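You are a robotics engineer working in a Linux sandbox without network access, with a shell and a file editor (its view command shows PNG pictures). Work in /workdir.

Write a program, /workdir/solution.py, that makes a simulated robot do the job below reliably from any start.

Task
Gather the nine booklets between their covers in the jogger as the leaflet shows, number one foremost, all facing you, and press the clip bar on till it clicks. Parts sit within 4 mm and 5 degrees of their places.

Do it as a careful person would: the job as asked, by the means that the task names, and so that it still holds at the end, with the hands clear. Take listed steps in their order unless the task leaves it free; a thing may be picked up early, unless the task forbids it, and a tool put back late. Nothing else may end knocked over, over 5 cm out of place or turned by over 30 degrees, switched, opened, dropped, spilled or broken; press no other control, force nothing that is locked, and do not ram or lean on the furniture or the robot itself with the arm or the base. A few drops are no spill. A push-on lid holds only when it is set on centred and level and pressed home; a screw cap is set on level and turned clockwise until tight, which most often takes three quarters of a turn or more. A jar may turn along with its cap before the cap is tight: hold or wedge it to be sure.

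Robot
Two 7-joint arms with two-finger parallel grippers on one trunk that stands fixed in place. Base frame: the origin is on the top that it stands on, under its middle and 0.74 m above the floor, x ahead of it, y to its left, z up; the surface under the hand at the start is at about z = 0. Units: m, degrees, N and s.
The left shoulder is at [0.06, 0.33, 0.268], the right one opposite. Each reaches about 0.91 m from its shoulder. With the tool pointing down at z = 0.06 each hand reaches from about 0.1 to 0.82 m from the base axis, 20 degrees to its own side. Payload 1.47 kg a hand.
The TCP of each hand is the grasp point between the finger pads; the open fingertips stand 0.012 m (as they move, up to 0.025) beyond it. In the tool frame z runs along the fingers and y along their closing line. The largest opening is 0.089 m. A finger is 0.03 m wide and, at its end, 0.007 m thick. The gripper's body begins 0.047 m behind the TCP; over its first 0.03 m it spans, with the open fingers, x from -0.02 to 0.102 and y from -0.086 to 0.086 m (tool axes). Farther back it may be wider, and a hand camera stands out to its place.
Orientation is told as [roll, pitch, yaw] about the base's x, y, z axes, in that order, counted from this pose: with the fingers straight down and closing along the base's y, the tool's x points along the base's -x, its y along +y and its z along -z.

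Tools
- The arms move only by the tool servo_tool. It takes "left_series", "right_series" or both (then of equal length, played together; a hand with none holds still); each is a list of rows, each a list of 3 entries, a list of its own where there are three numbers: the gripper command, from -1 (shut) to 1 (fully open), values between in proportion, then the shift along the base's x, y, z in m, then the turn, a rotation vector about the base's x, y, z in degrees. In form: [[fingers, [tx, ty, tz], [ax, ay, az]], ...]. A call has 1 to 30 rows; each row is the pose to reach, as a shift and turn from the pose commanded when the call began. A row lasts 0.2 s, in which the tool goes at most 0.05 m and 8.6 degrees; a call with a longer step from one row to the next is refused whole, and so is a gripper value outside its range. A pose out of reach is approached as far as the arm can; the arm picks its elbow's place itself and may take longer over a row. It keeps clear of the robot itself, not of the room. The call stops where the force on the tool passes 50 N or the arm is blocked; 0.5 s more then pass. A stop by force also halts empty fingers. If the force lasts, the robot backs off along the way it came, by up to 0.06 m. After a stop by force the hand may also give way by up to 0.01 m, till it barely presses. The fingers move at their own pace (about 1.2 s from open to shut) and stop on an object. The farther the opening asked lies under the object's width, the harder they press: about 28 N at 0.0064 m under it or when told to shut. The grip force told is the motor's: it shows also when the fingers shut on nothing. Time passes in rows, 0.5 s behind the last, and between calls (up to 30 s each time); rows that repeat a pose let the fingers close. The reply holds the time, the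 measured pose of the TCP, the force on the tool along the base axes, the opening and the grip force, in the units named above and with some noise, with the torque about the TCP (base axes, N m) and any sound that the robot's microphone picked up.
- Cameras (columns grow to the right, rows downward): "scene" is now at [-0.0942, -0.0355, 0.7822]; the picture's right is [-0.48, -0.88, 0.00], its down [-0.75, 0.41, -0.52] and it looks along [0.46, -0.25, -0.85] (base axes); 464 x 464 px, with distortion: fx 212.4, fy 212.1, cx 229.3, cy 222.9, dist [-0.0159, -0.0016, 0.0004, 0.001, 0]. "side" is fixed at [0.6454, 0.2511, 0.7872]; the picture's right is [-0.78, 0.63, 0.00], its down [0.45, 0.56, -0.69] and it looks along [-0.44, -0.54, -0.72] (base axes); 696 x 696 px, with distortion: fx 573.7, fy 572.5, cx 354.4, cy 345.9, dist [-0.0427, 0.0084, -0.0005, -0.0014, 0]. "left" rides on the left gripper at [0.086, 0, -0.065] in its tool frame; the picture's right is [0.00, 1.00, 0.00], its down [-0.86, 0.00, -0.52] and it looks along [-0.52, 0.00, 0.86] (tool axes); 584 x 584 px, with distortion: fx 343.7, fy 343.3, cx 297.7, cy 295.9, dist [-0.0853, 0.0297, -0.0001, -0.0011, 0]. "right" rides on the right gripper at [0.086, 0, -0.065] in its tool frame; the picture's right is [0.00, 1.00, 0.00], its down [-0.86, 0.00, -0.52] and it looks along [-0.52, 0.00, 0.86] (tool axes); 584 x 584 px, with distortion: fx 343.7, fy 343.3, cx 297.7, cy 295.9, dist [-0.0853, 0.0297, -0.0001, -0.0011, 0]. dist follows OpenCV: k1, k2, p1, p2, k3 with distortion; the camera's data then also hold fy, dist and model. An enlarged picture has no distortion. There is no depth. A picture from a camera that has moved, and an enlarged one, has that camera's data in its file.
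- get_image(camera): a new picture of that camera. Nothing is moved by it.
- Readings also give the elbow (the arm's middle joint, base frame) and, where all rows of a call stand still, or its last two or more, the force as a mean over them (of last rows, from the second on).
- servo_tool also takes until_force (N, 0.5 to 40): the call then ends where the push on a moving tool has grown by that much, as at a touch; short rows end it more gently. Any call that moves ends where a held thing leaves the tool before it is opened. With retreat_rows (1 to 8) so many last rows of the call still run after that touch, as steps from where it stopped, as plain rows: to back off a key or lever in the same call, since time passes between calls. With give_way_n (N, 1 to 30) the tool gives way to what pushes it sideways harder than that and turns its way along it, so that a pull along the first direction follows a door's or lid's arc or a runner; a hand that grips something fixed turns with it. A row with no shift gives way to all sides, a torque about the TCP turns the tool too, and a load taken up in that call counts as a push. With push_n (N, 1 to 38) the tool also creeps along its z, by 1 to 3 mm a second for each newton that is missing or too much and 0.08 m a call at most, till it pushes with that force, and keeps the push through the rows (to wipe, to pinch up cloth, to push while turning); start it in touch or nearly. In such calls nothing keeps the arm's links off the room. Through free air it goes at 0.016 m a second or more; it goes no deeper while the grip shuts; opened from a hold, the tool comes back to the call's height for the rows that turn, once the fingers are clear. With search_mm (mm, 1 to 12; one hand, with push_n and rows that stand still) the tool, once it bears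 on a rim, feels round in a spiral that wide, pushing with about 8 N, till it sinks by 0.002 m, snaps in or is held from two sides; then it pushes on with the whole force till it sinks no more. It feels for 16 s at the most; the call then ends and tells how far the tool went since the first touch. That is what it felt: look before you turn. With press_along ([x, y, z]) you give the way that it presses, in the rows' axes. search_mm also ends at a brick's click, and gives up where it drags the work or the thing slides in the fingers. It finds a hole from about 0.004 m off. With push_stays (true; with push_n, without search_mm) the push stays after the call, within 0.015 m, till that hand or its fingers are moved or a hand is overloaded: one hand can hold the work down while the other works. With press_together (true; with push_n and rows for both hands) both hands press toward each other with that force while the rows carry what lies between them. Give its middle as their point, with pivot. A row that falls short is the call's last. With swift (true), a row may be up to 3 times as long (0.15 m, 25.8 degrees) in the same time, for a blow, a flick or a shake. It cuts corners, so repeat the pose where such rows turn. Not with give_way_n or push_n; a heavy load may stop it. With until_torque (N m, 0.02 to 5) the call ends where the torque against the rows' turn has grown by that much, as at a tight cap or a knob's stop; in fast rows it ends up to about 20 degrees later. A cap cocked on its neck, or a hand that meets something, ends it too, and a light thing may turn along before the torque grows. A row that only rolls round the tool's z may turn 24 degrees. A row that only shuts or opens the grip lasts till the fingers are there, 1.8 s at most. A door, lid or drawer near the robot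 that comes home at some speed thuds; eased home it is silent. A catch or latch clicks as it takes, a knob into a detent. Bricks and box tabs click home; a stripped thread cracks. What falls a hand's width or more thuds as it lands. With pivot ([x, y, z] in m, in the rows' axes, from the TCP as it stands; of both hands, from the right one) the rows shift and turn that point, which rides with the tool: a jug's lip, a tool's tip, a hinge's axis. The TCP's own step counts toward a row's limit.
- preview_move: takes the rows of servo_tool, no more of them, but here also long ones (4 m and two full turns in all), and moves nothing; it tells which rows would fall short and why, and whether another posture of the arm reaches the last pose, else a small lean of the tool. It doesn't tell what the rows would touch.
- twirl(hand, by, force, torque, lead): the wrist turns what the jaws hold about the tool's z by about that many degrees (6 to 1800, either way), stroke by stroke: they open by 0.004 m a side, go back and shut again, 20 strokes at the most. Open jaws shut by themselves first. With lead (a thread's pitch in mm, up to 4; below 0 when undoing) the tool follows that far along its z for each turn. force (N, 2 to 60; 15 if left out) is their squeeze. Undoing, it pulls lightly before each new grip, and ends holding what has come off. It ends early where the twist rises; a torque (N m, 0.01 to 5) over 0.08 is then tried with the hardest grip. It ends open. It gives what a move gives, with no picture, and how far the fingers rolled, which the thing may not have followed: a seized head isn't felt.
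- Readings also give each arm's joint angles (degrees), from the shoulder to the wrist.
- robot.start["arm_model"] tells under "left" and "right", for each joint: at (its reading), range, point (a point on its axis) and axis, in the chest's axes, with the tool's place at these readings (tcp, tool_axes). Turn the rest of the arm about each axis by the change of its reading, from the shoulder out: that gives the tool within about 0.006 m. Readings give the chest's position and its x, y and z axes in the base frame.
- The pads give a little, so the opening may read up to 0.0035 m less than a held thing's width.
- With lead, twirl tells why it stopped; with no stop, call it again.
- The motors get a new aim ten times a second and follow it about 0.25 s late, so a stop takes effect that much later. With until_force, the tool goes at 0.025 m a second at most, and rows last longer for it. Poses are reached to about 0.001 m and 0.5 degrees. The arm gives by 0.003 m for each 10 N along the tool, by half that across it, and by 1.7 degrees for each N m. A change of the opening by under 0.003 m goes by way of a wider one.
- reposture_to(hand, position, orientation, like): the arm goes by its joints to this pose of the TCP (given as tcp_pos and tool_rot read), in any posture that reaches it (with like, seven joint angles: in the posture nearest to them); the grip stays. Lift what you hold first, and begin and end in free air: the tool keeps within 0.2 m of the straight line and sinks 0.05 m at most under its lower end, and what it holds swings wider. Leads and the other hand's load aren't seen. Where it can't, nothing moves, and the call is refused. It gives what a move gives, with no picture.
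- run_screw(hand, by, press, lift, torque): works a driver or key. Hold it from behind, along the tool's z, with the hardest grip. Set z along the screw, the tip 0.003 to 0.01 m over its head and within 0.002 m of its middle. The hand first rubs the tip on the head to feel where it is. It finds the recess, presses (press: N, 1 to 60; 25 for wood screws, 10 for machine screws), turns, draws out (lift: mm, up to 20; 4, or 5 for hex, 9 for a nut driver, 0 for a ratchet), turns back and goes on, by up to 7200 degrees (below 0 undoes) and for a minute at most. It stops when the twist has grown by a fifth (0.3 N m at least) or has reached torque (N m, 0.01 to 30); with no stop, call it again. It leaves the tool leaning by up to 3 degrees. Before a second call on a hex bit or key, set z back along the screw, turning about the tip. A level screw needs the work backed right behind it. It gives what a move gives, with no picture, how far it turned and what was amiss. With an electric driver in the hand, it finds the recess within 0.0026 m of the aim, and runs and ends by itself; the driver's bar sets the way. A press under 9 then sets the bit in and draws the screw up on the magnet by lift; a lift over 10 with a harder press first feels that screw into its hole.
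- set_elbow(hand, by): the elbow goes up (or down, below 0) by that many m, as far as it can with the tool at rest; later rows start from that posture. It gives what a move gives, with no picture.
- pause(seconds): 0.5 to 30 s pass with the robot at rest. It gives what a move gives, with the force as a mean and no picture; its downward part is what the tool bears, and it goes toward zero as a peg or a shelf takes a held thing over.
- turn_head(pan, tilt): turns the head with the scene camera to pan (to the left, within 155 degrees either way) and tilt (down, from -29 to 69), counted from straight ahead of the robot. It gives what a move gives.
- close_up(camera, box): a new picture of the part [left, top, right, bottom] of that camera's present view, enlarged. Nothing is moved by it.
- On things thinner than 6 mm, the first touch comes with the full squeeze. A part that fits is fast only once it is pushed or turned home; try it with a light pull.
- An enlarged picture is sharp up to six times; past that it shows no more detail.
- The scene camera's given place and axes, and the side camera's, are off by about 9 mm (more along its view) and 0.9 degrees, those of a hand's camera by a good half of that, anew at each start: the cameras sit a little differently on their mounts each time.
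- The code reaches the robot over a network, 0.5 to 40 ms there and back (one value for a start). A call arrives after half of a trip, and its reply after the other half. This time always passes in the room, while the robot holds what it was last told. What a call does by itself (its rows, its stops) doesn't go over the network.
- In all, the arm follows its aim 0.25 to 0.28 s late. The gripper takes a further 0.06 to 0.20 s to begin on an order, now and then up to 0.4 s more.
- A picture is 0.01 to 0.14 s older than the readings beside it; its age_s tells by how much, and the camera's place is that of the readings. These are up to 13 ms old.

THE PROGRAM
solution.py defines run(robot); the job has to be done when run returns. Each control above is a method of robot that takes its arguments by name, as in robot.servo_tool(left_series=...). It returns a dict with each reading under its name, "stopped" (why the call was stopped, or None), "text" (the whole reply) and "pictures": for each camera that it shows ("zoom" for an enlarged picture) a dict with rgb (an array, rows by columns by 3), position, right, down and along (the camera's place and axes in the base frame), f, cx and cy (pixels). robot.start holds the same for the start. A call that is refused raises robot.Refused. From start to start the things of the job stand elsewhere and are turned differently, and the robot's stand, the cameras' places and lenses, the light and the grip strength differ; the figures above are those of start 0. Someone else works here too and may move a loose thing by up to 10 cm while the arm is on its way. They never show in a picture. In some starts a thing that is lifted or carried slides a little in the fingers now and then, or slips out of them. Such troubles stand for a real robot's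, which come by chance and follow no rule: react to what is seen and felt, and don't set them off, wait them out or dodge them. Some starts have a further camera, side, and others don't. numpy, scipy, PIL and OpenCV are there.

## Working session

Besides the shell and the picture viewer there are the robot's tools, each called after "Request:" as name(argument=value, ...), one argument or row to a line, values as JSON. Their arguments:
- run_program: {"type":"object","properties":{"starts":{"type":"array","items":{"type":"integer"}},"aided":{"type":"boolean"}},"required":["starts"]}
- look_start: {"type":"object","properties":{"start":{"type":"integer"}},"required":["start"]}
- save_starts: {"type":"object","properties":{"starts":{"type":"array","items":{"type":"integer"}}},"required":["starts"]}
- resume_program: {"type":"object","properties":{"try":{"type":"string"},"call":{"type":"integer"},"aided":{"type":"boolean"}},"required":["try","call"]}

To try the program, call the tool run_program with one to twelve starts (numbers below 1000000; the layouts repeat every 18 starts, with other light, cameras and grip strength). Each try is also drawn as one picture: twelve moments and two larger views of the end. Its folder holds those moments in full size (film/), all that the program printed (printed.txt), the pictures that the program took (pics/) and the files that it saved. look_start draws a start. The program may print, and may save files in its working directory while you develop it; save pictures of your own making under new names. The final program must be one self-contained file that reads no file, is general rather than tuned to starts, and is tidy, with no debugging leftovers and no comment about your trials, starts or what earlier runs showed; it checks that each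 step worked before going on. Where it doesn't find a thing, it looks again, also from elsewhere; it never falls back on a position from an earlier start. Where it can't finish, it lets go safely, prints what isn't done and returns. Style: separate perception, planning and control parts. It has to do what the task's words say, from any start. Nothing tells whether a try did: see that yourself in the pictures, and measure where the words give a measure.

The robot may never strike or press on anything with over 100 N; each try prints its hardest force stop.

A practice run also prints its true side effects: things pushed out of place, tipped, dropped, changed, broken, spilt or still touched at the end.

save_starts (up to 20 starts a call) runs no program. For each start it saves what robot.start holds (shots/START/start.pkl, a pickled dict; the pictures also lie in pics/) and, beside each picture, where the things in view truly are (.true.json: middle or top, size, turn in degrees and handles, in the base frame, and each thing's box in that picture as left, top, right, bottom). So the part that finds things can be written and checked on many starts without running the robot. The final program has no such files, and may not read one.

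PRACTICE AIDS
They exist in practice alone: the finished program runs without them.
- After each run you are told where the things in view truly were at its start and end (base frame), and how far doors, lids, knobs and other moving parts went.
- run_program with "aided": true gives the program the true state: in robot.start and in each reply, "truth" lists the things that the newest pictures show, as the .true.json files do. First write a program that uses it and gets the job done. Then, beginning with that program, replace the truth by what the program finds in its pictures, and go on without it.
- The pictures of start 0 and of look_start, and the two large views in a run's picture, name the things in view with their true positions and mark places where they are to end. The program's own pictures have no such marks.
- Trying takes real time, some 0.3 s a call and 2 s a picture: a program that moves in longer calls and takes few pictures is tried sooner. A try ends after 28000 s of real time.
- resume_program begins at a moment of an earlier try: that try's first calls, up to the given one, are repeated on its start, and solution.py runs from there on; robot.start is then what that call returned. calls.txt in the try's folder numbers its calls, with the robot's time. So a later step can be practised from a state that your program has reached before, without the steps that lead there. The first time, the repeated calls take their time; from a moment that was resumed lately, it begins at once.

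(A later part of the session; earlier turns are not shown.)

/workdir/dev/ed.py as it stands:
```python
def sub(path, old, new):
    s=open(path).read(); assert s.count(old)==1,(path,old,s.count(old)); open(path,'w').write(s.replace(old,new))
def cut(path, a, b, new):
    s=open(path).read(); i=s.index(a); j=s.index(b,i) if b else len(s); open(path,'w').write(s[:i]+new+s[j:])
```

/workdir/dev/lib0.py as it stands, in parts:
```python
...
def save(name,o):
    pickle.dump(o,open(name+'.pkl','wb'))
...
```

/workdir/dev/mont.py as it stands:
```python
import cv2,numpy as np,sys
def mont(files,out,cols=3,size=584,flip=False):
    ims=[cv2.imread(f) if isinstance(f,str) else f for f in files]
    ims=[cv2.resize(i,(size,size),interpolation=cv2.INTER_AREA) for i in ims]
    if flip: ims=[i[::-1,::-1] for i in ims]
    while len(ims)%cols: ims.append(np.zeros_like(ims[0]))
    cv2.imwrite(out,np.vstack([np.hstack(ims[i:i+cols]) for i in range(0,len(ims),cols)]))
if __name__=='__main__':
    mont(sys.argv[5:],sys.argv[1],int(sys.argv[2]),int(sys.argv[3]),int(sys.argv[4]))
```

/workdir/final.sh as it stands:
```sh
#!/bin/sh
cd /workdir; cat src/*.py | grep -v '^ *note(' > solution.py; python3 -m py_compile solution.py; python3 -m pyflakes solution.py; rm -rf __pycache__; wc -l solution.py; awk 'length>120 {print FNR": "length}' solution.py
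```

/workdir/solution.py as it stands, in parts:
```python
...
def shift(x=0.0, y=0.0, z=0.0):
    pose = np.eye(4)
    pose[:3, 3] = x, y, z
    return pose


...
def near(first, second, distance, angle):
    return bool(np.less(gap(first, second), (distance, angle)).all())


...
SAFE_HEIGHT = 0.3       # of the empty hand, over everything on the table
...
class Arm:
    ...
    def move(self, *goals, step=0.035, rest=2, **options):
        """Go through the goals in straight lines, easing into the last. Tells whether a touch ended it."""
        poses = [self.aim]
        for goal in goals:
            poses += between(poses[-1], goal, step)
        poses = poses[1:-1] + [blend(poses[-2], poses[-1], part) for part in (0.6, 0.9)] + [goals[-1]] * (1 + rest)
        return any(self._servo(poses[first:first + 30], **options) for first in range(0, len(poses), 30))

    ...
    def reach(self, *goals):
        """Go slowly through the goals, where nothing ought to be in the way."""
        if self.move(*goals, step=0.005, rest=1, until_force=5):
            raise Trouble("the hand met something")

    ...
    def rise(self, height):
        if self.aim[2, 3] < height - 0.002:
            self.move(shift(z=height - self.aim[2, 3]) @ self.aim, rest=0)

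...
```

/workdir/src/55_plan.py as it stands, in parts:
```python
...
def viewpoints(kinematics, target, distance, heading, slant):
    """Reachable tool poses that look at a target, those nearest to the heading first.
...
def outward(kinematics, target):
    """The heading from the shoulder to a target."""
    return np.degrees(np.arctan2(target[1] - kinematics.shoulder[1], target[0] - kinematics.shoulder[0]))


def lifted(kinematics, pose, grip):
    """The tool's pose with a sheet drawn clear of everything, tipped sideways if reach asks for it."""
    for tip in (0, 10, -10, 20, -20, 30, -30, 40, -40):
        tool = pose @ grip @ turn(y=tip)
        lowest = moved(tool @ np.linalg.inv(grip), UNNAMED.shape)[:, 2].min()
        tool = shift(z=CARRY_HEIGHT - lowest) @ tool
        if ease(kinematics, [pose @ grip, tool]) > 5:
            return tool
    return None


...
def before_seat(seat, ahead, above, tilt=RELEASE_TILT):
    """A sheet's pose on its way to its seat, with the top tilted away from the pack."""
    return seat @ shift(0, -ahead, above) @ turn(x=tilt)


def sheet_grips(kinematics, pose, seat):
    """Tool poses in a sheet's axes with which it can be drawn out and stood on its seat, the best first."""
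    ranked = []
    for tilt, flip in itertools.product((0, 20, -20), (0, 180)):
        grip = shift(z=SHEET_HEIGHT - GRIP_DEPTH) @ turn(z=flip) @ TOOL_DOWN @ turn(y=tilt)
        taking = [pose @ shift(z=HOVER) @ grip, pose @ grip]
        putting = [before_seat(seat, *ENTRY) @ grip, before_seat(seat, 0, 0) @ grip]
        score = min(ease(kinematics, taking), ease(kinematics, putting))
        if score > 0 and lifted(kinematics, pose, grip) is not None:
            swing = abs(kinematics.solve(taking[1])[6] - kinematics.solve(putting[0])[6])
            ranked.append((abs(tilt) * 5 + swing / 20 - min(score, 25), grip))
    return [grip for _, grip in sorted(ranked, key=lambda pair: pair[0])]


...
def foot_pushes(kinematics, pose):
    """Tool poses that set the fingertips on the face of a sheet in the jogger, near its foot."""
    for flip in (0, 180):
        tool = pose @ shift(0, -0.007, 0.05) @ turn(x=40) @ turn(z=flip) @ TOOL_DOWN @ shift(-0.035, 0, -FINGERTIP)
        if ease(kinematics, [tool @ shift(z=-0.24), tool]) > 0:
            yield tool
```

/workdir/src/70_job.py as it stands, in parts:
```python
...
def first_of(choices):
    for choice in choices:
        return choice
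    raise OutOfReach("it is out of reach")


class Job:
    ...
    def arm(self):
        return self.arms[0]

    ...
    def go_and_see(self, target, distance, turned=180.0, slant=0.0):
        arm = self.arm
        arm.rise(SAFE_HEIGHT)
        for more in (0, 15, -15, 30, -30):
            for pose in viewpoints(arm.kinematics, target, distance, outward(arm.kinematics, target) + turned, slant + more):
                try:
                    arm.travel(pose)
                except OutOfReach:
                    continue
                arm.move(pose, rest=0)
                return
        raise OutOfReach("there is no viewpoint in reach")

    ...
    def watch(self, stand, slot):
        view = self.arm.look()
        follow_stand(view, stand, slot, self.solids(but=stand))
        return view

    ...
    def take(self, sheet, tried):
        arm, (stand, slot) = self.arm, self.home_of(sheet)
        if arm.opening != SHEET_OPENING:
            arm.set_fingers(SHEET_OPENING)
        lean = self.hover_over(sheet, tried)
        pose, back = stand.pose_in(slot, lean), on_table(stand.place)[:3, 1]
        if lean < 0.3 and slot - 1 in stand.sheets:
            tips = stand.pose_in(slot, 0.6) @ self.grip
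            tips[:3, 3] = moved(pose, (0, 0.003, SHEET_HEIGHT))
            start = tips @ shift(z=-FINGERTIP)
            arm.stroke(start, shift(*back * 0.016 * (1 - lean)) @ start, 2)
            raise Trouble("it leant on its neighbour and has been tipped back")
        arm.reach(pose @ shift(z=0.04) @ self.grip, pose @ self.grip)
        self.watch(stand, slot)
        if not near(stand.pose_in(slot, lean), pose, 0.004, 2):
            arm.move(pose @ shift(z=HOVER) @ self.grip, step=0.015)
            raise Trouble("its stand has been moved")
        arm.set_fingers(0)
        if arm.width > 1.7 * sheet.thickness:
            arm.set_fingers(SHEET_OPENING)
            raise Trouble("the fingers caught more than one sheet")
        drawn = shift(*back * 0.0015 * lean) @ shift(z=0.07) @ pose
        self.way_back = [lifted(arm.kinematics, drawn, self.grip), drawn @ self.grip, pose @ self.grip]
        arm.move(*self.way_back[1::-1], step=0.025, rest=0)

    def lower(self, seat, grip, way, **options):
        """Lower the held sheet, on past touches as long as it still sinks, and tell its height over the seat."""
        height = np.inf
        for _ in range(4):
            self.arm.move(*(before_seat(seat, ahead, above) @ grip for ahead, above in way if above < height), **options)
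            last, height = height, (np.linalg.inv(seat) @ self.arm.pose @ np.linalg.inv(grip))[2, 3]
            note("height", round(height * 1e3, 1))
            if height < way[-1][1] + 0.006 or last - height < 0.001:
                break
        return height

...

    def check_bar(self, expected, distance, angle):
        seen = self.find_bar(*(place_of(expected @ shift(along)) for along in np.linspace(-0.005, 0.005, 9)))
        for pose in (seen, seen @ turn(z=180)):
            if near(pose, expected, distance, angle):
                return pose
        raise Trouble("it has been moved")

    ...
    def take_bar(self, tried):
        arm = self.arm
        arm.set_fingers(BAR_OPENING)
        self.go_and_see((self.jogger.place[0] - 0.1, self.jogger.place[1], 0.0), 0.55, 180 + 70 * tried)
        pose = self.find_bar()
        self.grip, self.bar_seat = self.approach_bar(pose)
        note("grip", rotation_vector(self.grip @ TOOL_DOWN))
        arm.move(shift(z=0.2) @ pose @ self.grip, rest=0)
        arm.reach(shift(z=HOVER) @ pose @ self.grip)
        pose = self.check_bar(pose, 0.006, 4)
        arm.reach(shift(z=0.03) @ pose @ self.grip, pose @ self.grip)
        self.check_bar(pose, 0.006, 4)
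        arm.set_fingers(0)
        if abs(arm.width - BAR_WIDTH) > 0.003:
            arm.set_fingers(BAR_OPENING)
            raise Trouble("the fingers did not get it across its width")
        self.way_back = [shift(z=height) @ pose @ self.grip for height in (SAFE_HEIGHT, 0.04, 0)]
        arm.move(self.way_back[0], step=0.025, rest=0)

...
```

```bash
cd /workdir && cat > /tmp/e.py <<'EOF'
exec(open('dev/ed.py').read())
p='src/70_job.py'
sub(p,"""        arm = self.arm
        arm.rise(SAFE_HEIGHT)
        for more in (0, 15, -15, 30, -30):
            for pose in viewpoints(arm.kinematics, target, distance, outward(arm.kinematics, target) + turned, slant + more):
""","""        arm, heading = self.arm, outward(self.arm.kinematics, target) + turned
        arm.rise(SAFE_HEIGHT)
        for more in (0, 15, -15, 30, -30):
            for pose in viewpoints(arm.kinematics, target, distance, heading, slant + more):
""")
sub(p,"""        height = np.inf
        for _ in range(4):
            self.arm.move(*(before_seat(seat, ahead, above) @ grip for ahead, above in way if above < height), **options)
            last, height = height, (np.linalg.inv(seat) @ self.arm.pose @ np.linalg.inv(grip))[2, 3]
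""","""        arm, height = self.arm, np.inf
        for _ in range(4):
            arm.move(*(before_seat(seat, ahead, above) @ grip for ahead, above in way if above < height), **options)
            last, height = height, (np.linalg.inv(seat) @ arm.pose @ np.linalg.inv(grip))[2, 3]
""")
sub(p,"def check_bar(self, expected, distance, angle):","def check_bar(self, expected):")
sub(p,"if near(pose, expected, distance, angle):","if near(pose, expected, 0.006, 4):")
sub(p,"pose = self.check_bar(pose, 0.006, 4)","pose = self.check_bar(pose)")
sub(p,"        self.check_bar(pose, 0.006, 4)","        self.check_bar(pose)")
sub(p,"""        arm.reach(pose @ shift(z=0.04) @ self.grip, pose @ self.grip)
        self.watch(stand, slot)
""","""        drawn = shift(*back * 0.0015 * lean) @ shift(z=0.07) @ pose
        high = first_of(lifts(arm.kinematics, drawn, self.grip))
        arm.reach(pose @ shift(z=0.04) @ self.grip, pose @ self.grip)
        self.watch(stand, slot)
""")
sub(p,"""        drawn = shift(*back * 0.0015 * lean) @ shift(z=0.07) @ pose
        self.way_back = [lifted(arm.kinematics, drawn, self.grip), drawn @ self.grip, pose @ self.grip]
        arm.move(*self.way_back[1::-1], step=0.025, rest=0)
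""","""        self.way_back = [high, drawn @ self.grip, pose @ self.grip]
        arm.move(drawn @ self.grip, high, step=0.025, rest=0)
""")
p='src/55_plan.py'
sub(p,'''def lifted(kinematics, pose, grip):
    """The tool's pose with a sheet drawn clear of everything, tipped sideways if reach asks for it."""''','''def lifts(kinematics, pose, grip):
    """Reachable tool poses with a sheet drawn clear of everything, the least tipped first."""''')
sub(p,"""            return tool
    return None
""","""            yield tool
""")
sub(p,"if score > 0 and lifted(kinematics, pose, grip) is not None:","if score > 0 and next(lifts(kinematics, pose, grip), None) is not None:")
EOF
python3 /tmp/e.py && ./final.sh && grep -n "lifted\|note(" solution.py
```

```text
1386 solution.py
python3.13: No module named pyflakes
```

Request:
run_program(
  starts=[362,563,762,961,1161,1361,1560,1759,1960,2159],
  aided=false,
)

```text
start 362: the program ran to its end; ended at 529 s after 257 calls; force stops 0; side effects: none; picture: runs/019_start362/film.png
truly, at the start (base frame, m): paper jogger middle [0.367, -0.122, 0.082], turned -84.0 degrees; back cover middle [0.436, -0.379, 0.113], turned -108.0 degrees; cells booklet middle [0.238, 0.11, 0.113], turned -107.0 degrees; tissues booklet middle [0.401, -0.368, 0.113], turned -108.0 degrees; computing booklet middle [0.307, 0.089, 0.113], turned -107.0 degrees; statistics booklet middle [0.333, -0.345, 0.113], turned -108.0 degrees; rainfall booklet middle [0.504, -0.402, 0.113], turned -108.0 degrees; chemistry booklet middle [0.169, 0.131, 0.113], turned -107.0 degrees; banking booklet middle [0.47, -0.391, 0.113], turned -108.0 degrees; biology booklet middle [0.273, 0.1, 0.113], turned -107.0 degrees; plants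 booklet middle [0.367, -0.356, 0.113], turned -108.0 degrees; front cover middle [0.204, 0.12, 0.113], turned -107.0 degrees; clip bar middle [0.19, -0.088, 0.011], turned -57.0 degrees; long slotted stand middle [0.411, -0.371, 0.024], turned -108.0 degrees; leaflet middle [0.632, -0.022, 0.133], turned -90.0 degrees; short slotted stand middle [0.231, 0.112, 0.024], turned -107.0 degrees
truly, at the end (base frame, m): paper jogger middle [0.367, -0.122, 0.082], turned -84.0 degrees; back cover middle [0.393, -0.119, 0.121], turned -84.0 degrees; cells booklet middle [0.391, -0.12, 0.122], turned -84.0 degrees; tissues booklet middle [0.389, -0.119, 0.122], turned -84.0 degrees; computing booklet middle [0.387, -0.121, 0.123], turned -84.0 degrees; statistics booklet middle [0.385, -0.12, 0.124], turned -84.0 degrees; rainfall booklet middle [0.383, -0.12, 0.125], turned -84.0 degrees; chemistry booklet middle [0.381, -0.121, 0.125], turned -84.0 degrees; banking booklet middle [0.379, -0.121, 0.126], turned -84.0 degrees; biology booklet middle [0.377, -0.121, 0.127], turned -84.0 degrees; plants booklet middle [0.375, -0.121, 0.128], turned -84.0 degrees; front cover middle [0.373, -0.122, 0.128], turned -84.0 degrees; clip bar middle [0.415, -0.117, 0.215], turned -85.0 degrees; leaflet middle [0.632, -0.022, 0.133], turned -90.0 degrees; long slotted stand middle [0.411, -0.371, 0.024], turned -108.0 degrees
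booklet 1: the fingers are empty
Done: the pack is gathered and clipped.

start 563: the program ran to its end; ended at 492 s after 237 calls; force stops 0; side effects: none; picture: runs/019_start563/film.png
truly, at the start (base frame, m): paper jogger middle [0.376, -0.237, 0.082], turned -80.0 degrees; back cover middle [0.32, -0.502, 0.113], turned -114.0 degrees; cells booklet middle [0.295, 0.053, 0.113], turned -119.0 degrees; tissues booklet middle [0.287, -0.486, 0.113], turned -114.0 degrees; computing booklet middle [0.357, 0.018, 0.113], turned -119.0 degrees; statistics booklet middle [0.222, -0.457, 0.113], turned -114.0 degrees; rainfall booklet middle [0.386, -0.531, 0.113], turned -114.0 degrees; chemistry booklet middle [0.232, 0.088, 0.113], turned -119.0 degrees; banking booklet middle [0.353, -0.516, 0.113], turned -114.0 degrees; biology booklet middle [0.326, 0.036, 0.113], turned -119.0 degrees; plants booklet middle [0.254, -0.472, 0.113], turned -114.0 degrees; front cover middle [0.263, 0.071, 0.113], turned -119.0 degrees; clip bar middle [0.213, -0.261, 0.011], turned -112.0 degrees; long slotted stand middle [0.296, -0.491, 0.024], turned -114.0 degrees; short slotted stand middle [0.288, 0.057, 0.024], turned -119.0 degrees
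truly, at the end (base frame, m): paper jogger middle [0.376, -0.237, 0.082], turned -80.0 degrees; back cover middle [0.402, -0.233, 0.121], turned -80.0 degrees; cells booklet middle [0.4, -0.233, 0.122], turned -80.0 degrees; tissues booklet middle [0.398, -0.234, 0.122], turned -80.0 degrees; computing booklet middle [0.396, -0.234, 0.123], turned -80.0 degrees; statistics booklet middle [0.394, -0.234, 0.124], turned -80.0 degrees; rainfall booklet middle [0.392, -0.235, 0.125], turned -80.0 degrees; chemistry booklet middle [0.39, -0.236, 0.125], turned -80.0 degrees; banking booklet middle [0.388, -0.235, 0.126], turned -80.0 degrees; biology booklet middle [0.386, -0.236, 0.127], turned -80.0 degrees; plants booklet middle [0.384, -0.236, 0.128], turned -80.0 degrees; front cover middle [0.382, -0.236, 0.128], turned -80.0 degrees; clip bar middle [0.424, -0.229, 0.215], turned -80.0 degrees; leaflet middle [0.668, -0.168, 0.133], turned -95.0 degrees
Done: the pack is gathered and clipped.

start 762: the program ran to its end; ended at 490 s after 237 calls; force stops 0; side effects: none; picture: runs/019_start762/film.png
truly, at the start (base frame, m): paper jogger middle [0.277, -0.202, 0.082], turned -90.0 degrees; back cover middle [0.372, -0.417, 0.113], turned -89.0 degrees; cells booklet middle [0.252, 0.088, 0.113], turned -91.0 degrees; tissues booklet middle [0.336, -0.418, 0.113], turned -89.0 degrees; computing booklet middle [0.324, 0.087, 0.113], turned -91.0 degrees; statistics booklet middle [0.264, -0.419, 0.113], turned -89.0 degrees; rainfall booklet middle [0.444, -0.415, 0.113], turned -89.0 degrees; chemistry booklet middle [0.18, 0.09, 0.113], turned -91.0 degrees; banking booklet middle [0.408, -0.416, 0.113], turned -89.0 degrees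; biology booklet middle [0.288, 0.088, 0.113], turned -91.0 degrees; plants booklet middle [0.3, -0.419, 0.113], turned -89.0 degrees; front cover middle [0.217, 0.089, 0.113], turned -91.0 degrees; clip bar middle [0.106, -0.164, 0.011], turned -58.0 degrees; leaflet middle [0.546, -0.026, 0.133], turned -78.0 degrees; long slotted stand middle [0.346, -0.417, 0.024], turned -89.0 degrees; short slotted stand middle [0.244, 0.088, 0.024], turned -91.0 degrees
truly, at the end (base frame, m): paper jogger middle [0.277, -0.202, 0.082], turned -90.0 degrees; back cover middle [0.303, -0.202, 0.121], turned -90.0 degrees; cells booklet middle [0.301, -0.203, 0.122], turned -90.0 degrees; tissues booklet middle [0.299, -0.202, 0.122], turned -90.0 degrees; computing booklet middle [0.297, -0.203, 0.123], turned -90.0 degrees; statistics booklet middle [0.294, -0.202, 0.124], turned -90.0 degrees; rainfall booklet middle [0.292, -0.203, 0.125], turned -90.0 degrees; chemistry booklet middle [0.29, -0.202, 0.125], turned -90.0 degrees; banking booklet middle [0.288, -0.202, 0.126], turned -90.0 degrees; biology booklet middle [0.286, -0.202, 0.127], turned -90.0 degrees; plants booklet middle [0.284, -0.202, 0.128], turned -90.0 degrees; front cover middle [0.282, -0.202, 0.128], turned -90.0 degrees; clip bar middle [0.325, -0.202, 0.215], turned -90.0 degrees; leaflet middle [0.546, -0.026, 0.133], turned -78.0 degrees; long slotted stand middle [0.346, -0.417, 0.024], turned -89.0 degrees
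Done: the pack is gathered and clipped.

start 961: the program ran to its end; ended at 543 s after 267 calls; force stops 0; side effects: none; picture: runs/019_start961/film.png
truly, at the start (base frame, m): paper jogger middle [0.318, -0.188, 0.082], turned -75.0 degrees; back cover middle [0.37, -0.43, 0.113], turned -83.0 degrees; cells booklet middle [0.307, 0.072, 0.113], turned -98.0 degrees; tissues booklet middle [0.333, -0.434, 0.113], turned -83.0 degrees; computing booklet middle [0.378, 0.062, 0.113], turned -98.0 degrees; statistics booklet middle [0.262, -0.443, 0.113], turned -83.0 degrees; rainfall booklet middle [0.441, -0.421, 0.113], turned -83.0 degrees; chemistry booklet middle [0.236, 0.083, 0.113], turned -98.0 degrees; banking booklet middle [0.405, -0.425, 0.113], turned -83.0 degrees; biology booklet middle [0.343, 0.067, 0.113], turned -98.0 degrees; plants booklet middle [0.298, -0.439, 0.113], turned -83.0 degrees; front cover middle [0.272, 0.077, 0.113], turned -98.0 degrees; clip bar middle [0.109, -0.162, 0.011], turned -97.0 degrees; leaflet middle [0.57, -0.069, 0.133], turned -95.0 degrees; long slotted stand middle [0.343, -0.433, 0.024], turned -83.0 degrees; short slotted stand middle [0.299, 0.073, 0.024], turned -98.0 degrees
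truly, at the end (base frame, m): paper jogger middle [0.318, -0.188, 0.082], turned -75.0 degrees; back cover middle [0.343, -0.18, 0.121], turned -75.0 degrees; cells booklet middle [0.341, -0.181, 0.122], turned -75.0 degrees; tissues booklet middle [0.339, -0.181, 0.122], turned -75.0 degrees; computing booklet middle [0.337, -0.181, 0.123], turned -75.0 degrees; statistics booklet middle [0.335, -0.183, 0.124], turned -75.0 degrees; rainfall booklet middle [0.333, -0.183, 0.125], turned -75.0 degrees; chemistry booklet middle [0.331, -0.184, 0.125], turned -75.0 degrees; banking booklet middle [0.329, -0.184, 0.126], turned -75.0 degrees; biology booklet middle [0.327, -0.184, 0.127], turned -75.0 degrees; plants booklet middle [0.325, -0.185, 0.128], turned -75.0 degrees; front cover middle [0.323, -0.185, 0.128], turned -75.0 degrees; clip bar middle [0.364, -0.174, 0.215], turned -75.0 degrees; leaflet middle [0.57, -0.069, 0.133], turned -95.0 degrees; short slotted stand middle [0.299, 0.073, 0.024], turned -98.0 degrees; long slotted stand middle [0.343, -0.433, 0.024], turned -83.0 degrees
clip bar: it did not click
Done: the pack is gathered and clipped.

start 1161: the program ran to its end; ended at 575 s after 289 calls; force stops 0; side effects: none; picture: runs/019_start1161/film.png
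truly, at the start (base frame, m): paper jogger middle [0.364, -0.194, 0.082], turned 92.0 degrees; back cover middle [0.332, -0.451, 0.113], turned -56.0 degrees; cells booklet middle [0.244, 0.052, 0.113], turned -107.0 degrees; tissues booklet middle [0.301, -0.472, 0.113], turned -56.0 degrees; computing booklet middle [0.312, 0.031, 0.113], turned -107.0 degrees; statistics booklet middle [0.241, -0.511, 0.113], turned -56.0 degrees; rainfall booklet middle [0.391, -0.412, 0.113], turned -56.0 degrees; chemistry booklet middle [0.175, 0.074, 0.113], turned -107.0 degrees; banking booklet middle [0.361, -0.432, 0.113], turned -56.0 degrees; biology booklet middle [0.278, 0.042, 0.113], turned -107.0 degrees; plants booklet middle [0.271, -0.492, 0.113], turned -56.0 degrees; front cover middle [0.21, 0.063, 0.113], turned -107.0 degrees; clip bar middle [0.177, -0.151, 0.011], turned -96.0 degrees; short slotted stand middle [0.236, 0.055, 0.024], turned -107.0 degrees; long slotted stand middle [0.31, -0.466, 0.024], turned -56.0 degrees
truly, at the end (base frame, m): paper jogger middle [0.364, -0.194, 0.082], turned 92.0 degrees; back cover middle [0.338, -0.195, 0.121], turned 91.0 degrees; cells booklet middle [0.34, -0.194, 0.122], turned 91.0 degrees; tissues booklet middle [0.342, -0.194, 0.122], turned 91.0 degrees; computing booklet middle [0.344, -0.195, 0.123], turned 91.0 degrees; statistics booklet middle [0.346, -0.194, 0.124], turned 91.0 degrees; rainfall booklet middle [0.348, -0.194, 0.125], turned 91.0 degrees; chemistry booklet middle [0.35, -0.194, 0.125], turned 91.0 degrees; banking booklet middle [0.352, -0.194, 0.126], turned 91.0 degrees; biology booklet middle [0.354, -0.194, 0.127], turned 91.0 degrees; plants booklet middle [0.356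, -0.194, 0.128], turned 91.0 degrees; front cover middle [0.358, -0.194, 0.128], turned 91.0 degrees; clip bar middle [0.315, -0.195, 0.215], turned 92.0 degrees; short slotted stand middle [0.236, 0.055, 0.024], turned -107.0 degrees; long slotted stand middle [0.31, -0.466, 0.024], turned -56.0 degrees
back cover: the fingers are empty
booklet 7: the fingers are empty
booklet 7: it leant on its neighbour and has been tipped back
Done: the pack is gathered and clipped.

start 1361: the program ran to its end; ended at 491 s after 241 calls; force stops 0; side effects: none; picture: runs/019_start1361/film.png
truly, at the start (base frame, m): paper jogger middle [0.298, -0.131, 0.082], turned -101.0 degrees; back cover middle [0.364, -0.39, 0.113], turned -86.0 degrees; cells booklet middle [0.341, 0.159, 0.113], turned -83.0 degrees; tissues booklet middle [0.328, -0.393, 0.113], turned -86.0 degrees; computing booklet middle [0.413, 0.167, 0.113], turned -83.0 degrees; statistics booklet middle [0.256, -0.398, 0.113], turned -86.0 degrees; rainfall booklet middle [0.436, -0.385, 0.113], turned -86.0 degrees; chemistry booklet middle [0.27, 0.151, 0.113], turned -83.0 degrees; banking booklet middle [0.4, -0.388, 0.113], turned -86.0 degrees; biology booklet middle [0.377, 0.163, 0.113], turned -83.0 degrees; plants booklet middle [0.292, -0.398, 0.113], turned -86.0 degrees; front cover middle [0.306, 0.155, 0.113], turned -83.0 degrees; clip bar middle [0.115, -0.065, 0.011], turned -66.0 degrees; leaflet middle [0.598, -0.192, 0.133], turned -98.0 degrees; long slotted stand middle [0.338, -0.392, 0.024], turned -86.0 degrees; short slotted stand middle [0.333, 0.158, 0.024], turned -83.0 degrees
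truly, at the end (base frame, m): paper jogger middle [0.298, -0.131, 0.082], turned -101.0 degrees; back cover middle [0.324, -0.136, 0.121], turned -101.0 degrees; cells booklet middle [0.322, -0.136, 0.122], turned -101.0 degrees; tissues booklet middle [0.32, -0.135, 0.122], turned -101.0 degrees; computing booklet middle [0.318, -0.135, 0.123], turned -101.0 degrees; statistics booklet middle [0.316, -0.135, 0.124], turned -101.0 degrees; rainfall booklet middle [0.314, -0.134, 0.125], turned -101.0 degrees; chemistry booklet middle [0.312, -0.134, 0.125], turned -101.0 degrees; banking booklet middle [0.31, -0.134, 0.126], turned -101.0 degrees; biology booklet middle [0.308, -0.133, 0.127], turned -101.0 degrees; plants booklet middle [0.306, -0.133, 0.128], turned -101.0 degrees; front cover middle [0.304, -0.133, 0.128], turned -101.0 degrees; clip bar middle [0.346, -0.14, 0.215], turned -100.0 degrees; leaflet middle [0.598, -0.192, 0.133], turned -98.0 degrees; long slotted stand middle [0.338, -0.392, 0.024], turned -86.0 degrees
booklet 8 in the jogger: its foot seems to stand off
Done: the pack is gathered and clipped.

start 1560: the program ran to its end; ended at 290 s after 165 calls; force stops 0; side effects: none; picture: runs/019_start1560/film.png
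truly, at the start (base frame, m): paper jogger middle [0.35, -0.224, 0.082], turned -78.0 degrees; back cover middle [0.386, -0.466, 0.113], turned -91.0 degrees; cells booklet middle [0.262, 0.064, 0.113], turned -62.0 degrees; tissues booklet middle [0.35, -0.465, 0.113], turned -91.0 degrees; computing booklet middle [0.325, 0.098, 0.113], turned -62.0 degrees; statistics booklet middle [0.278, -0.463, 0.113], turned -91.0 degrees; rainfall booklet middle [0.458, -0.468, 0.113], turned -91.0 degrees; chemistry booklet middle [0.199, 0.03, 0.113], turned -62.0 degrees; banking booklet middle [0.422, -0.467, 0.113], turned -91.0 degrees; biology booklet middle [0.294, 0.081, 0.113], turned -62.0 degrees; plants booklet middle [0.314, -0.464, 0.113], turned -91.0 degrees; front cover middle [0.231, 0.047, 0.113], turned -62.0 degrees; clip bar middle [0.199, -0.22, 0.011], turned -84.0 degrees; long slotted stand middle [0.36, -0.465, 0.024], turned -91.0 degrees; short slotted stand middle [0.255, 0.06, 0.024], turned -62.0 degrees; leaflet middle [0.618, -0.299, 0.133], turned -82.0 degrees
truly, at the end (base frame, m): paper jogger middle [0.35, -0.224, 0.082], turned -78.0 degrees; back cover middle [0.376, -0.219, 0.121], turned -78.0 degrees; cells booklet middle [0.373, -0.217, 0.122], turned -78.0 degrees; tissues booklet middle [0.316, -0.463, 0.147], turned -91.0 degrees; computing booklet middle [0.325, 0.098, 0.113], turned -62.0 degrees; statistics booklet middle [0.266, -0.463, 0.113], turned -91.0 degrees; rainfall booklet middle [0.458, -0.468, 0.113], turned -91.0 degrees; chemistry booklet middle [0.199, 0.03, 0.113], turned -62.0 degrees; banking booklet middle [0.422, -0.467, 0.113], turned -91.0 degrees; biology booklet middle [0.294, 0.081,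 0.113], turned -62.0 degrees; plants booklet middle [0.298, -0.464, 0.113], turned -91.0 degrees; front cover middle [0.231, 0.047, 0.113], turned -62.0 degrees; clip bar middle [0.199, -0.22, 0.011], turned -84.0 degrees; long slotted stand middle [0.36, -0.465, 0.024], turned -91.0 degrees
booklet 9: the fingers are empty
booklet 9: it leant on its neighbour and has been tipped back
booklet 9: the fingers are empty
booklet 8: the fingers are empty
booklet 8: its stand could not be made out
booklet 8: its stand could not be made out
booklet 8: its stand could not be made out
booklet 8: its stand could not be made out
booklet 8: its stand could not be made out
booklet 8: its stand could not be made out
booklet 8: its stand could not be made out
Stopped: gave up on the booklet 8
Not done: booklet 8, booklet 7, booklet 6, booklet 5, booklet 4, booklet 3, booklet 2, booklet 1, front cover, clip bar

start 1759: the program ran to its end; ended at 492 s after 237 calls; force stops 0; side effects: none; picture: runs/019_start1759/film.png
truly, at the start (base frame, m): paper jogger middle [0.353, -0.2, 0.082], turned -77.0 degrees; back cover middle [0.329, -0.444, 0.113], turned -79.0 degrees; cells booklet middle [0.325, 0.028, 0.113], turned -97.0 degrees; tissues booklet middle [0.294, -0.451, 0.113], turned -79.0 degrees; computing booklet middle [0.396, 0.019, 0.113], turned -97.0 degrees; statistics booklet middle [0.223, -0.465, 0.113], turned -79.0 degrees; rainfall booklet middle [0.4, -0.431, 0.113], turned -79.0 degrees; chemistry booklet middle [0.253, 0.037, 0.113], turned -97.0 degrees; banking booklet middle [0.364, -0.438, 0.113], turned -79.0 degrees; biology booklet middle [0.36, 0.024, 0.113], turned -97.0 degrees; plants booklet middle [0.258,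 -0.458, 0.113], turned -79.0 degrees; front cover middle [0.289, 0.032, 0.113], turned -97.0 degrees; clip bar middle [0.199, -0.22, 0.011], turned -89.0 degrees; short slotted stand middle [0.317, 0.029, 0.024], turned -97.0 degrees; leaflet middle [0.657, -0.152, 0.133], turned -85.0 degrees; long slotted stand middle [0.303, -0.449, 0.024], turned -79.0 degrees
truly, at the end (base frame, m): paper jogger middle [0.353, -0.2, 0.082], turned -77.0 degrees; back cover middle [0.378, -0.194, 0.121], turned -77.0 degrees; cells booklet middle [0.376, -0.195, 0.122], turned -76.0 degrees; tissues booklet middle [0.374, -0.195, 0.122], turned -76.0 degrees; computing booklet middle [0.372, -0.195, 0.123], turned -77.0 degrees; statistics booklet middle [0.37, -0.197, 0.124], turned -77.0 degrees; rainfall booklet middle [0.368, -0.196, 0.125], turned -77.0 degrees; chemistry booklet middle [0.366, -0.197, 0.125], turned -77.0 degrees; banking booklet middle [0.364, -0.198, 0.126], turned -77.0 degrees; biology booklet middle [0.362, -0.198, 0.127], turned -77.0 degrees; plants booklet middle [0.36, -0.198, 0.128], turned -77.0 degrees; front cover middle [0.358, -0.199, 0.128], turned -77.0 degrees; clip bar middle [0.4, -0.189, 0.215], turned -76.0 degrees; leaflet middle [0.657, -0.152, 0.133], turned -85.0 degrees; short slotted stand middle [0.317, 0.029, 0.024], turned -97.0 degrees; long slotted stand middle [0.303, -0.449, 0.024], turned -79.0 degrees
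Done: the pack is gathered and clipped.

start 1960: the program ran to its end; ended at 507 s after 238 calls; force stops 0; side effects: none; picture: runs/019_start1960/film.png
truly, at the start (base frame, m): paper jogger middle [0.391, -0.217, 0.082], turned -162.0 degrees; back cover middle [0.278, -0.459, 0.113], turned -54.0 degrees; cells booklet middle [0.399, 0.064, 0.113], turned -74.0 degrees; tissues booklet middle [0.248, -0.481, 0.113], turned -54.0 degrees; computing booklet middle [0.468, 0.084, 0.113], turned -74.0 degrees; statistics booklet middle [0.19, -0.523, 0.113], turned -54.0 degrees; rainfall booklet middle [0.335, -0.417, 0.113], turned -54.0 degrees; chemistry booklet middle [0.33, 0.045, 0.113], turned -74.0 degrees; banking booklet middle [0.306, -0.438, 0.113], turned -54.0 degrees; biology booklet middle [0.434, 0.074, 0.113], turned -74.0 degrees; plants booklet middle [0.219, -0.502, 0.113], turned -54.0 degrees; front cover middle [0.365, 0.055, 0.113], turned -74.0 degrees; clip bar middle [0.206, -0.229, 0.011], turned -109.0 degrees; short slotted stand middle [0.391, 0.062, 0.024], turned -74.0 degrees; leaflet middle [0.629, -0.324, 0.133], turned -89.0 degrees
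truly, at the end (base frame, m): paper jogger middle [0.391, -0.217, 0.082], turned -162.0 degrees; back cover middle [0.4, -0.242, 0.122], turned -162.0 degrees; cells booklet middle [0.4, -0.24, 0.122], turned -162.0 degrees; tissues booklet middle [0.399, -0.238, 0.122], turned -162.0 degrees; computing booklet middle [0.398, -0.236, 0.123], turned -162.0 degrees; statistics booklet middle [0.398, -0.234, 0.124], turned -162.0 degrees; rainfall booklet middle [0.397, -0.232, 0.125], turned -162.0 degrees; chemistry booklet middle [0.396, -0.23, 0.125], turned -162.0 degrees; banking booklet middle [0.396, -0.228, 0.126], turned -162.0 degrees; biology booklet middle [0.395, -0.226, 0.127], turned -162.0 degrees; plants booklet middle [0.394, -0.224, 0.128], turned -162.0 degrees; front cover middle [0.394, -0.222, 0.128], turned -162.0 degrees; clip bar middle [0.408, -0.263, 0.216], turned -162.0 degrees; leaflet middle [0.629, -0.324, 0.133], turned -89.0 degrees; long slotted stand middle [0.256, -0.475, 0.024], turned -54.0 degrees
Done: the pack is gathered and clipped.

start 2159: the program ran to its end; ended at 511 s after 238 calls; force stops 0; side effects: none; picture: runs/019_start2159/film.png
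truly, at the start (base frame, m): paper jogger middle [0.348, -0.177, 0.082], turned 82.0 degrees; back cover middle [0.348, -0.425, 0.113], turned -107.0 degrees; cells booklet middle [0.292, 0.105, 0.113], turned -65.0 degrees; tissues booklet middle [0.313, -0.414, 0.113], turned -107.0 degrees; computing booklet middle [0.357, 0.135, 0.113], turned -65.0 degrees; statistics booklet middle [0.245, -0.392, 0.113], turned -107.0 degrees; rainfall booklet middle [0.416, -0.446, 0.113], turned -107.0 degrees; chemistry booklet middle [0.227, 0.075, 0.113], turned -65.0 degrees; banking booklet middle [0.382, -0.436, 0.113], turned -107.0 degrees; biology booklet middle [0.325, 0.12, 0.113], turned -65.0 degrees; plants booklet middle [0.278, -0.405, 0.113], turned -107.0 degrees; front cover middle [0.26, 0.09, 0.113], turned -65.0 degrees; clip bar middle [0.113, -0.129, 0.011], turned -60.0 degrees; leaflet middle [0.624, -0.252, 0.133], turned -90.0 degrees; long slotted stand middle [0.323, -0.417, 0.024], turned -107.0 degrees; short slotted stand middle [0.285, 0.102, 0.024], turned -65.0 degrees
truly, at the end (base frame, m): paper jogger middle [0.348, -0.177, 0.082], turned 82.0 degrees; back cover middle [0.322, -0.172, 0.121], turned 82.0 degrees; cells booklet middle [0.324, -0.173, 0.122], turned 82.0 degrees; tissues booklet middle [0.326, -0.173, 0.122], turned 82.0 degrees; computing booklet middle [0.328, -0.173, 0.123], turned 82.0 degrees; statistics booklet middle [0.33, -0.174, 0.124], turned 82.0 degrees; rainfall booklet middle [0.332, -0.174, 0.125], turned 82.0 degrees; chemistry booklet middle [0.334, -0.174, 0.125], turned 82.0 degrees; banking booklet middle [0.336, -0.174, 0.126], turned 82.0 degrees; biology booklet middle [0.338, -0.174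, 0.127], turned 82.0 degrees; plants booklet middle [0.34, -0.175, 0.128], turned 82.0 degrees; front cover middle [0.342, -0.175, 0.128], turned 82.0 degrees; clip bar middle [0.3, -0.169, 0.215], turned 82.0 degrees; long slotted stand middle [0.323, -0.417, 0.024], turned -107.0 degrees; short slotted stand middle [0.285, 0.102, 0.024], turned -65.0 degrees
Done: the pack is gathered and clipped.
```

View /workdir/runs/019_start1560/film.png

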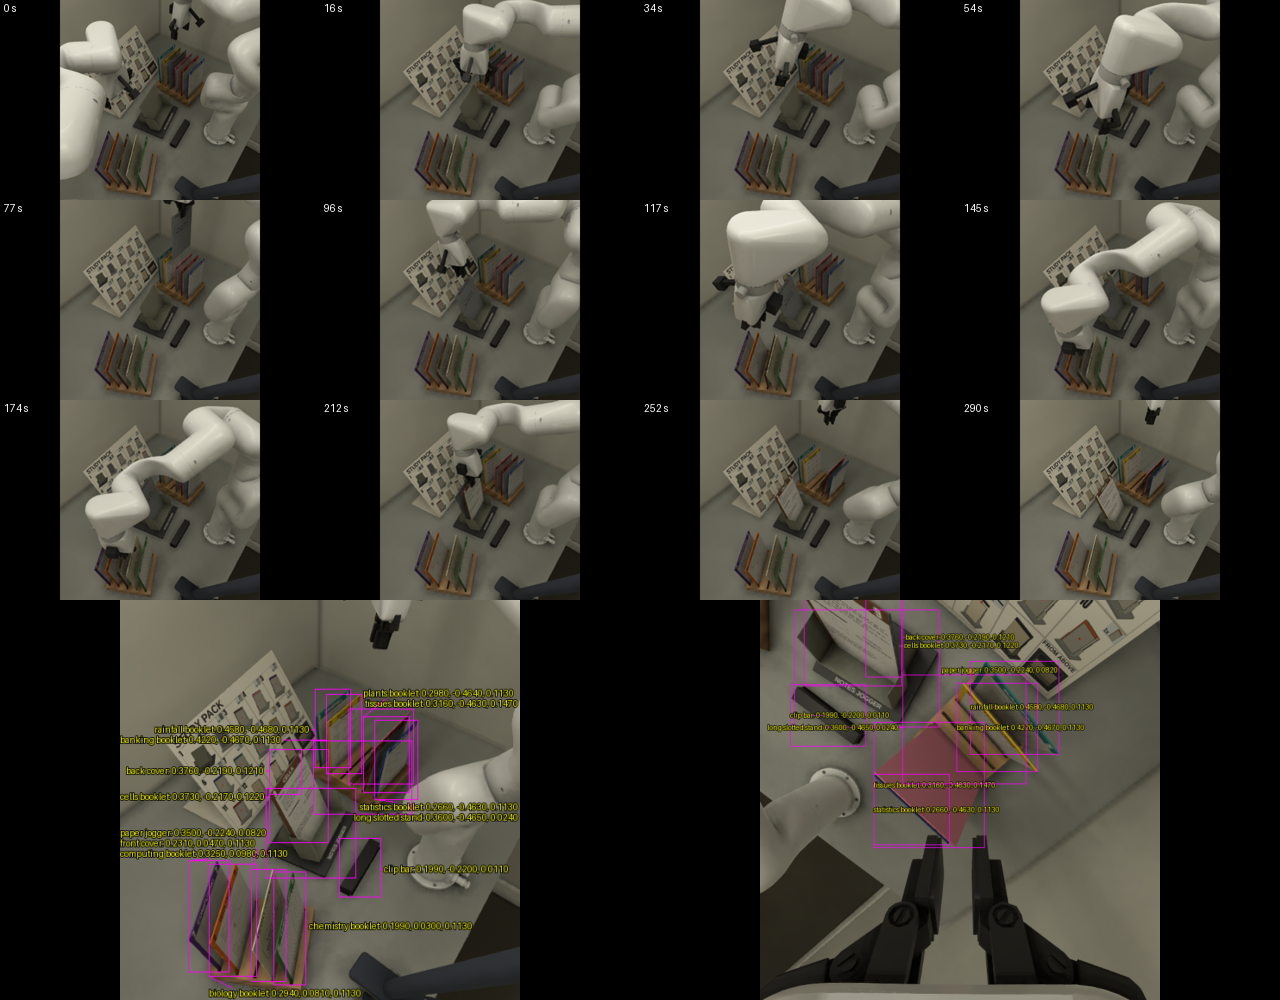

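```bash
cd /workdir/runs/019_start1560 && ls; ls pics | tail -50 | tr '\n' ' '; sed -n 60,125p calls.txt | cut -c1-220
```

```text
calls.txt
film
film.png
pics
printed.txt
solution.py
089_right.json 089_right.png 094_right.json 094_right.png 098_right.json 098_right.png 111_right.json 111_right.png 114_right.json 114_right.png 119_right.json 119_right.png 121_right.json 121_right.png 128_right.json 128_right.png 132_right.json 132_right.png 136_right.json 136_right.png 139_right.json 139_right.png 151_right.json 151_right.png 155_right.json 155_right.png 157_right.json 157_right.png 164_right.json 164_right.png 167_right.json 167_right.png 171_right.json 171_right.png 174_right.json 174_right.png 177_right.json 177_right.png 181_right.json 181_right.png 184_right.json 184_right.png 187_right.json 187_right.png 191_right.json 191_right.png 194_right.json 194_right.png 197_right.json 197_right.png 60 102.6 s get_image
61 107.8 s servo_tool
62 107.8 s get_image
63 110.7 s servo_tool
64 112.7 s servo_tool
65 114.2 s servo_tool
66 116.2 s reposture_to
67 117.3 s servo_tool
68 117.4 s get_image
69 121.4 s reposture_to
70 122.6 s servo_tool
71 122.6 s get_image
72 127.9 s reposture_to
73 127.9 s preview_move
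74 129.4 s servo_tool
75 129.4 s get_image
76 131.4 s reposture_to
77 131.5 s preview_move
78 133.0 s servo_tool
79 133.0 s get_image
80 135.7 s servo_tool
81 138.0 s servo_tool
82 142.5 s servo_tool
83 145.3 s servo_tool
84 147.0 s servo_tool
85 148.3 s servo_tool
86 149.9 s servo_tool
87 152.3 s reposture_to
88 153.5 s servo_tool
89 153.5 s get_image
90 157.5 s reposture_to
91 158.6 s servo_tool
92 158.6 s get_image
93 164.3 s reposture_to
94 164.3 s preview_move
95 165.8 s servo_tool
96 165.9 s get_image
97 171.1 s servo_tool
98 171.1 s get_image
99 173.9 s servo_tool
100 175.7 s servo_tool
101 177.2 s servo_tool
102 180.1 s reposture_to
103 181.2 s servo_tool
104 181.2 s get_image
105 185.1 s reposture_to
106 186.2 s servo_tool
107 186.2 s get_image
108 192.4 s reposture_to
109 192.4 s preview_move
110 193.9 s servo_tool
111 193.9 s get_image
112 199.1 s servo_tool
113 199.1 s get_image
114 202.0 s servo_tool
115 205.2 s servo_tool
116 206.7 s reposture_to
117 208.6 s servo_tool
118 212.3 s servo_tool
119 218.0 s servo_tool
120 219.5 s servo_tool
121 222.5 s servo_tool
122 224.0 s servo_tool
123 224.0 s get_image
124 228.9 s reposture_to
125 228.9 s preview_move
```

```bash
cd /workdir && grep -c "fingers are empty" runs/*/printed.txt | grep -v ":0"; ls runs | wc -l; cat dev/trace.py; cat build.sh; cat dev/dv.py; ls dev; sed -n 125,140p runs/019_start1560/calls.txt
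```

```text
runs/013_start5/printed.txt:1
runs/013_start7/printed.txt:1
runs/014_start16/printed.txt:1
runs/015_start15/printed.txt:1
runs/017_start15/printed.txt:1
runs/017_start8/printed.txt:2
runs/019_start1161/printed.txt:2
runs/019_start1560/printed.txt:3
runs/019_start362/printed.txt:1
66


class _Trace:
    def __init__(s, robot):
        s._r = robot; s.start = robot.start; s.Refused = robot.Refused; s.n = 0; s.f = open('trace.txt', 'w'); s.last = None
    def __getattr__(s, name):
        fn = getattr(s._r, name)
        def call(**kw):
            s.n += 1
            h = kw.get('hand') or ('left' if 'left_series' in kw else 'right' if 'right_series' in kw else None)
            opt = {k: (np.round(v, 3).tolist() if isinstance(v, list) else v) for k, v in kw.items() if not k.endswith('series') and k not in ('hand', 'position', 'orientation', 'like')}
            try: o = fn(**kw)
            except s.Refused as e:
                print(s.n, name, h, 'REFUSED', e, {k: np.round(v, 3).tolist() for k, v in kw.items() if k in ('position', 'orientation', 'like')}, file=s.f, flush=True); raise
            s.last = o
            note = [l for l in o['text'].split('\n') if not l.startswith(('left_', 'right_', 'chest', 'clock', 'head', 'taken', 'truth')) and 'joints allow' not in l and 'of its own' not in l]
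            if 'clock' in o and h:
                print(s.n, name[:5], h[0], o['clock'], opt or '', *[str(o[h + '_' + k]).replace(' ', '') for k in ('tcp_pos', 'tool_rot', 'force', 'torque', 'width', 'finger_force')], str([round(a) for a in o[h + '_joint angles']]).replace(' ', ''), 'STOP' if o['stopped'] else '', [n[:160].split('; the comm')[0].replace('the force on the tool changed by as much as was asked', 'touch') for n in note] or '', file=s.f, flush=True)
            else: print(s.n, name, opt, [n[:200] for n in note] if name == 'preview_move' else '', file=s.f, flush=True)
            return o
        return call


_run = run
def run(robot):
    import builtins, pickle
    t = _Trace(robot)
    def pr(*a, **k):
        builtins.print(*a, **k)
        if 'file' not in k: builtins.print('#!', *a, file=t.f, flush=True)
    globals()['print'] = pr
    globals()['note'] = lambda *a: builtins.print('#', *a, file=t.f, flush=True)
    np.set_printoptions(precision=4, suppress=True, linewidth=200)
    looks = []; look = Arm.look
    def logged(self, *a, **k):
        v = look(self, *a, **k)
        p = {k: x for k, x in next(iter(t.last['pictures'].values())).items() if k != 'rgb'}
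        looks.append(dict(n=t.n, side=self.side, pose=self.pose.copy(), width=self.width, mount=self.mount.copy(), pic=p, truth=t.last.get('truth')))
        pickle.dump(looks, open('looks.pkl', 'wb'))
        return v
    Arm.look = logged
    _run(t)
#!/bin/sh
cd /workdir; cat src/*.py "$@" dev/trace.py > solution.py; python3 -m py_compile solution.py && python3 -m pyflakes solution.py 2>/dev/null | grep -v "'note'"; rm -rf __pycache__; wc -l solution.py
import glob,json,pickle,cv2,numpy as np,os,sys,time
from dataclasses import dataclass
from scipy.spatial.transform import Rotation
np.set_printoptions(precision=4,suppress=True,linewidth=170)
MOUNT_SPREAD=np.array([.005,.005,.007,.5,.5,.5])
for f in sorted(glob.glob('/workdir/src/*.py')): exec(compile(open(f).read(),f,'exec'))
from mont import mont
def loadpic(f):
    p=json.load(open(f[:-4]+'.json'));p['rgb']=cv2.imread(f)[...,::-1].copy();return p
def overlay(view,solids,others=(),k=2,gain=1.5,reach=2):
    im=cv2.resize(np.clip(view.image[...,::-1]*gain,0,255).astype(np.uint8),None,fx=k,fy=k,interpolation=cv2.INTER_CUBIC)
    m=EdgeMatches(view,solids,np.reshape(others,(-1,8,3)),reach)
    ok=m.found&(abs(m.errors(solids))<1.2)
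    for p,o in zip(view.project(m.points(solids)),ok):
        cv2.circle(im,tuple(int(v) for v in np.round(((p+.5)*k-.5)*16)),20,(0,255,0) if o else (0,0,255),-1,cv2.LINE_AA,4)
    for s in view.screens:
        for a,b in EDGES:
            q=view.project(np.linspace(s[a],s[b],10))
            cv2.polylines(im,[np.round((q+.5)*k-.5).astype(np.int32)],False,(255,128,0),1)
    return im
def truth(start):
    T={}
    for f in glob.glob(f'/workdir/shots/{start%18}/pics/*.true.json'):
        for t in json.load(open(f))['things']: T[t['name']]=t
    return T
def handview(f,opening=.089,mount=None):
    p=loadpic(f);C=camera_pose(p)
    return View(p,C,np.zeros(6) if mount is None else mount,moved(C@np.linalg.inv(CAMERA_ON_TOOL),gripper_shape(opening)))
def full_stand(n): return np.array([stand_shape(n)]+[moved(slot_pose(n,i),sheet_shape(.0022)) for i in range(n)])
def looks(run):
    L=pickle.load(open(f'/workdir/runs/{run}/looks.pkl','rb'))
    F=[f for f in sorted(glob.glob(f'/workdir/runs/{run}/pics/*.png')) if not os.path.basename(f).startswith('000')]
    F=F[len(F)-len(L):]
    for l,f in zip(L,F): l['file']=f;l['T']={t['name'].split()[0]:t for t in l['truth'] or []}
    return {l['n']:l for l in L}
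def lview(l,mount=None):
    p=dict(l['pic']);p['rgb']=cv2.imread(l['file'])[...,::-1].copy()
    return View(p,l['pose']@CAMERA_ON_TOOL,l['mount'].copy() if mount is None else mount,moved(l['pose'],gripper_shape(l['width'])))
note=print
import re
def trace(run): return open(f'/workdir/runs/{run}/trace.txt').read().split('\n')
def before(run,pat):
    "call numbers of the last picture before each note that matches"
    out=[];n=None
    for l in trace(run):
        if re.match(r'\d+ (get_image|close_up)',l): n=int(l.split()[0])
        elif re.search(pat,l): out.append((n,l))
    return out
def nums(l): return np.array([float(x) for x in re.findall(r'-?\d+\.\d*',l)])
ORDER={6:(4,9,2,0,7,5),5:(6,10,1,8,3)};NAMES='back cells tissues computing statistics rainfall chemistry banking biology plants front'.split()
def stand_at(l,line):
    k=int(line.split()[2]);s=Stand(k);s.place=nums(line)[:3]
    for slot in range(k):
        t=l['T'].get(NAMES[ORDER[k][slot]])
        if not t or np.linalg.norm(moved(s.pose_in(slot),(0,0,.105))-t['centre'])>.03: del s.sheets[slot]
    slot=min(range(k),key=lambda i:np.linalg.norm(moved(s.pose_in(i),(0,0,.274))-l['pose'][:3,3]))
    return s,slot

def camera_pose(picture):
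    axes = np.array([picture["right"], picture["down"], picture["along"]], float).T
    return shift(*picture["position"]) @ turn(*rotation_vector(axes))
aided1.py
b1.py
b2.py
b3.py
c1.py
dv.py
e1.py
e2.py
e3.py
e4.py
e5.py
ed.py
inject.py
inject2.py
inject3.py
k1.py
k2.py
k3.py
k4.py
k5.py
k6.py
k7.py
k8.py
k9.py
lib0.py
mont.py
s1.py
s2.py
s3.py
t1.py
t2.py
t3.py
tk.py
trace.py
125 228.9 s preview_move
126 230.4 s servo_tool
127 230.4 s get_image
128 235.5 s servo_tool
129 235.5 s get_image
130 238.2 s servo_tool
131 240.3 s servo_tool
132 241.9 s servo_tool
133 245.8 s reposture_to
134 247.0 s servo_tool
135 247.0 s get_image
136 248.9 s reposture_to
137 250.0 s servo_tool
138 250.0 s get_image
139 251.9 s reposture_to
140 253.1 s servo_tool
```

```bash
cd /workdir && python3 - <<'EOF'
from PIL import Image
d='runs/019_start1560/pics/'
names=['157_right','164_right','167_right','171_right','174_right','177_right']
ims=[Image.open(d+n+'.png').convert('RGB') for n in names]
W=Image.new('RGB',(584*3,584*2))
for i,im in enumerate(ims): W.paste(im,(584*(i%3),584*(i//3)))
W.save('/tmp/a.png')
EOF
```

```text
(no output)
```

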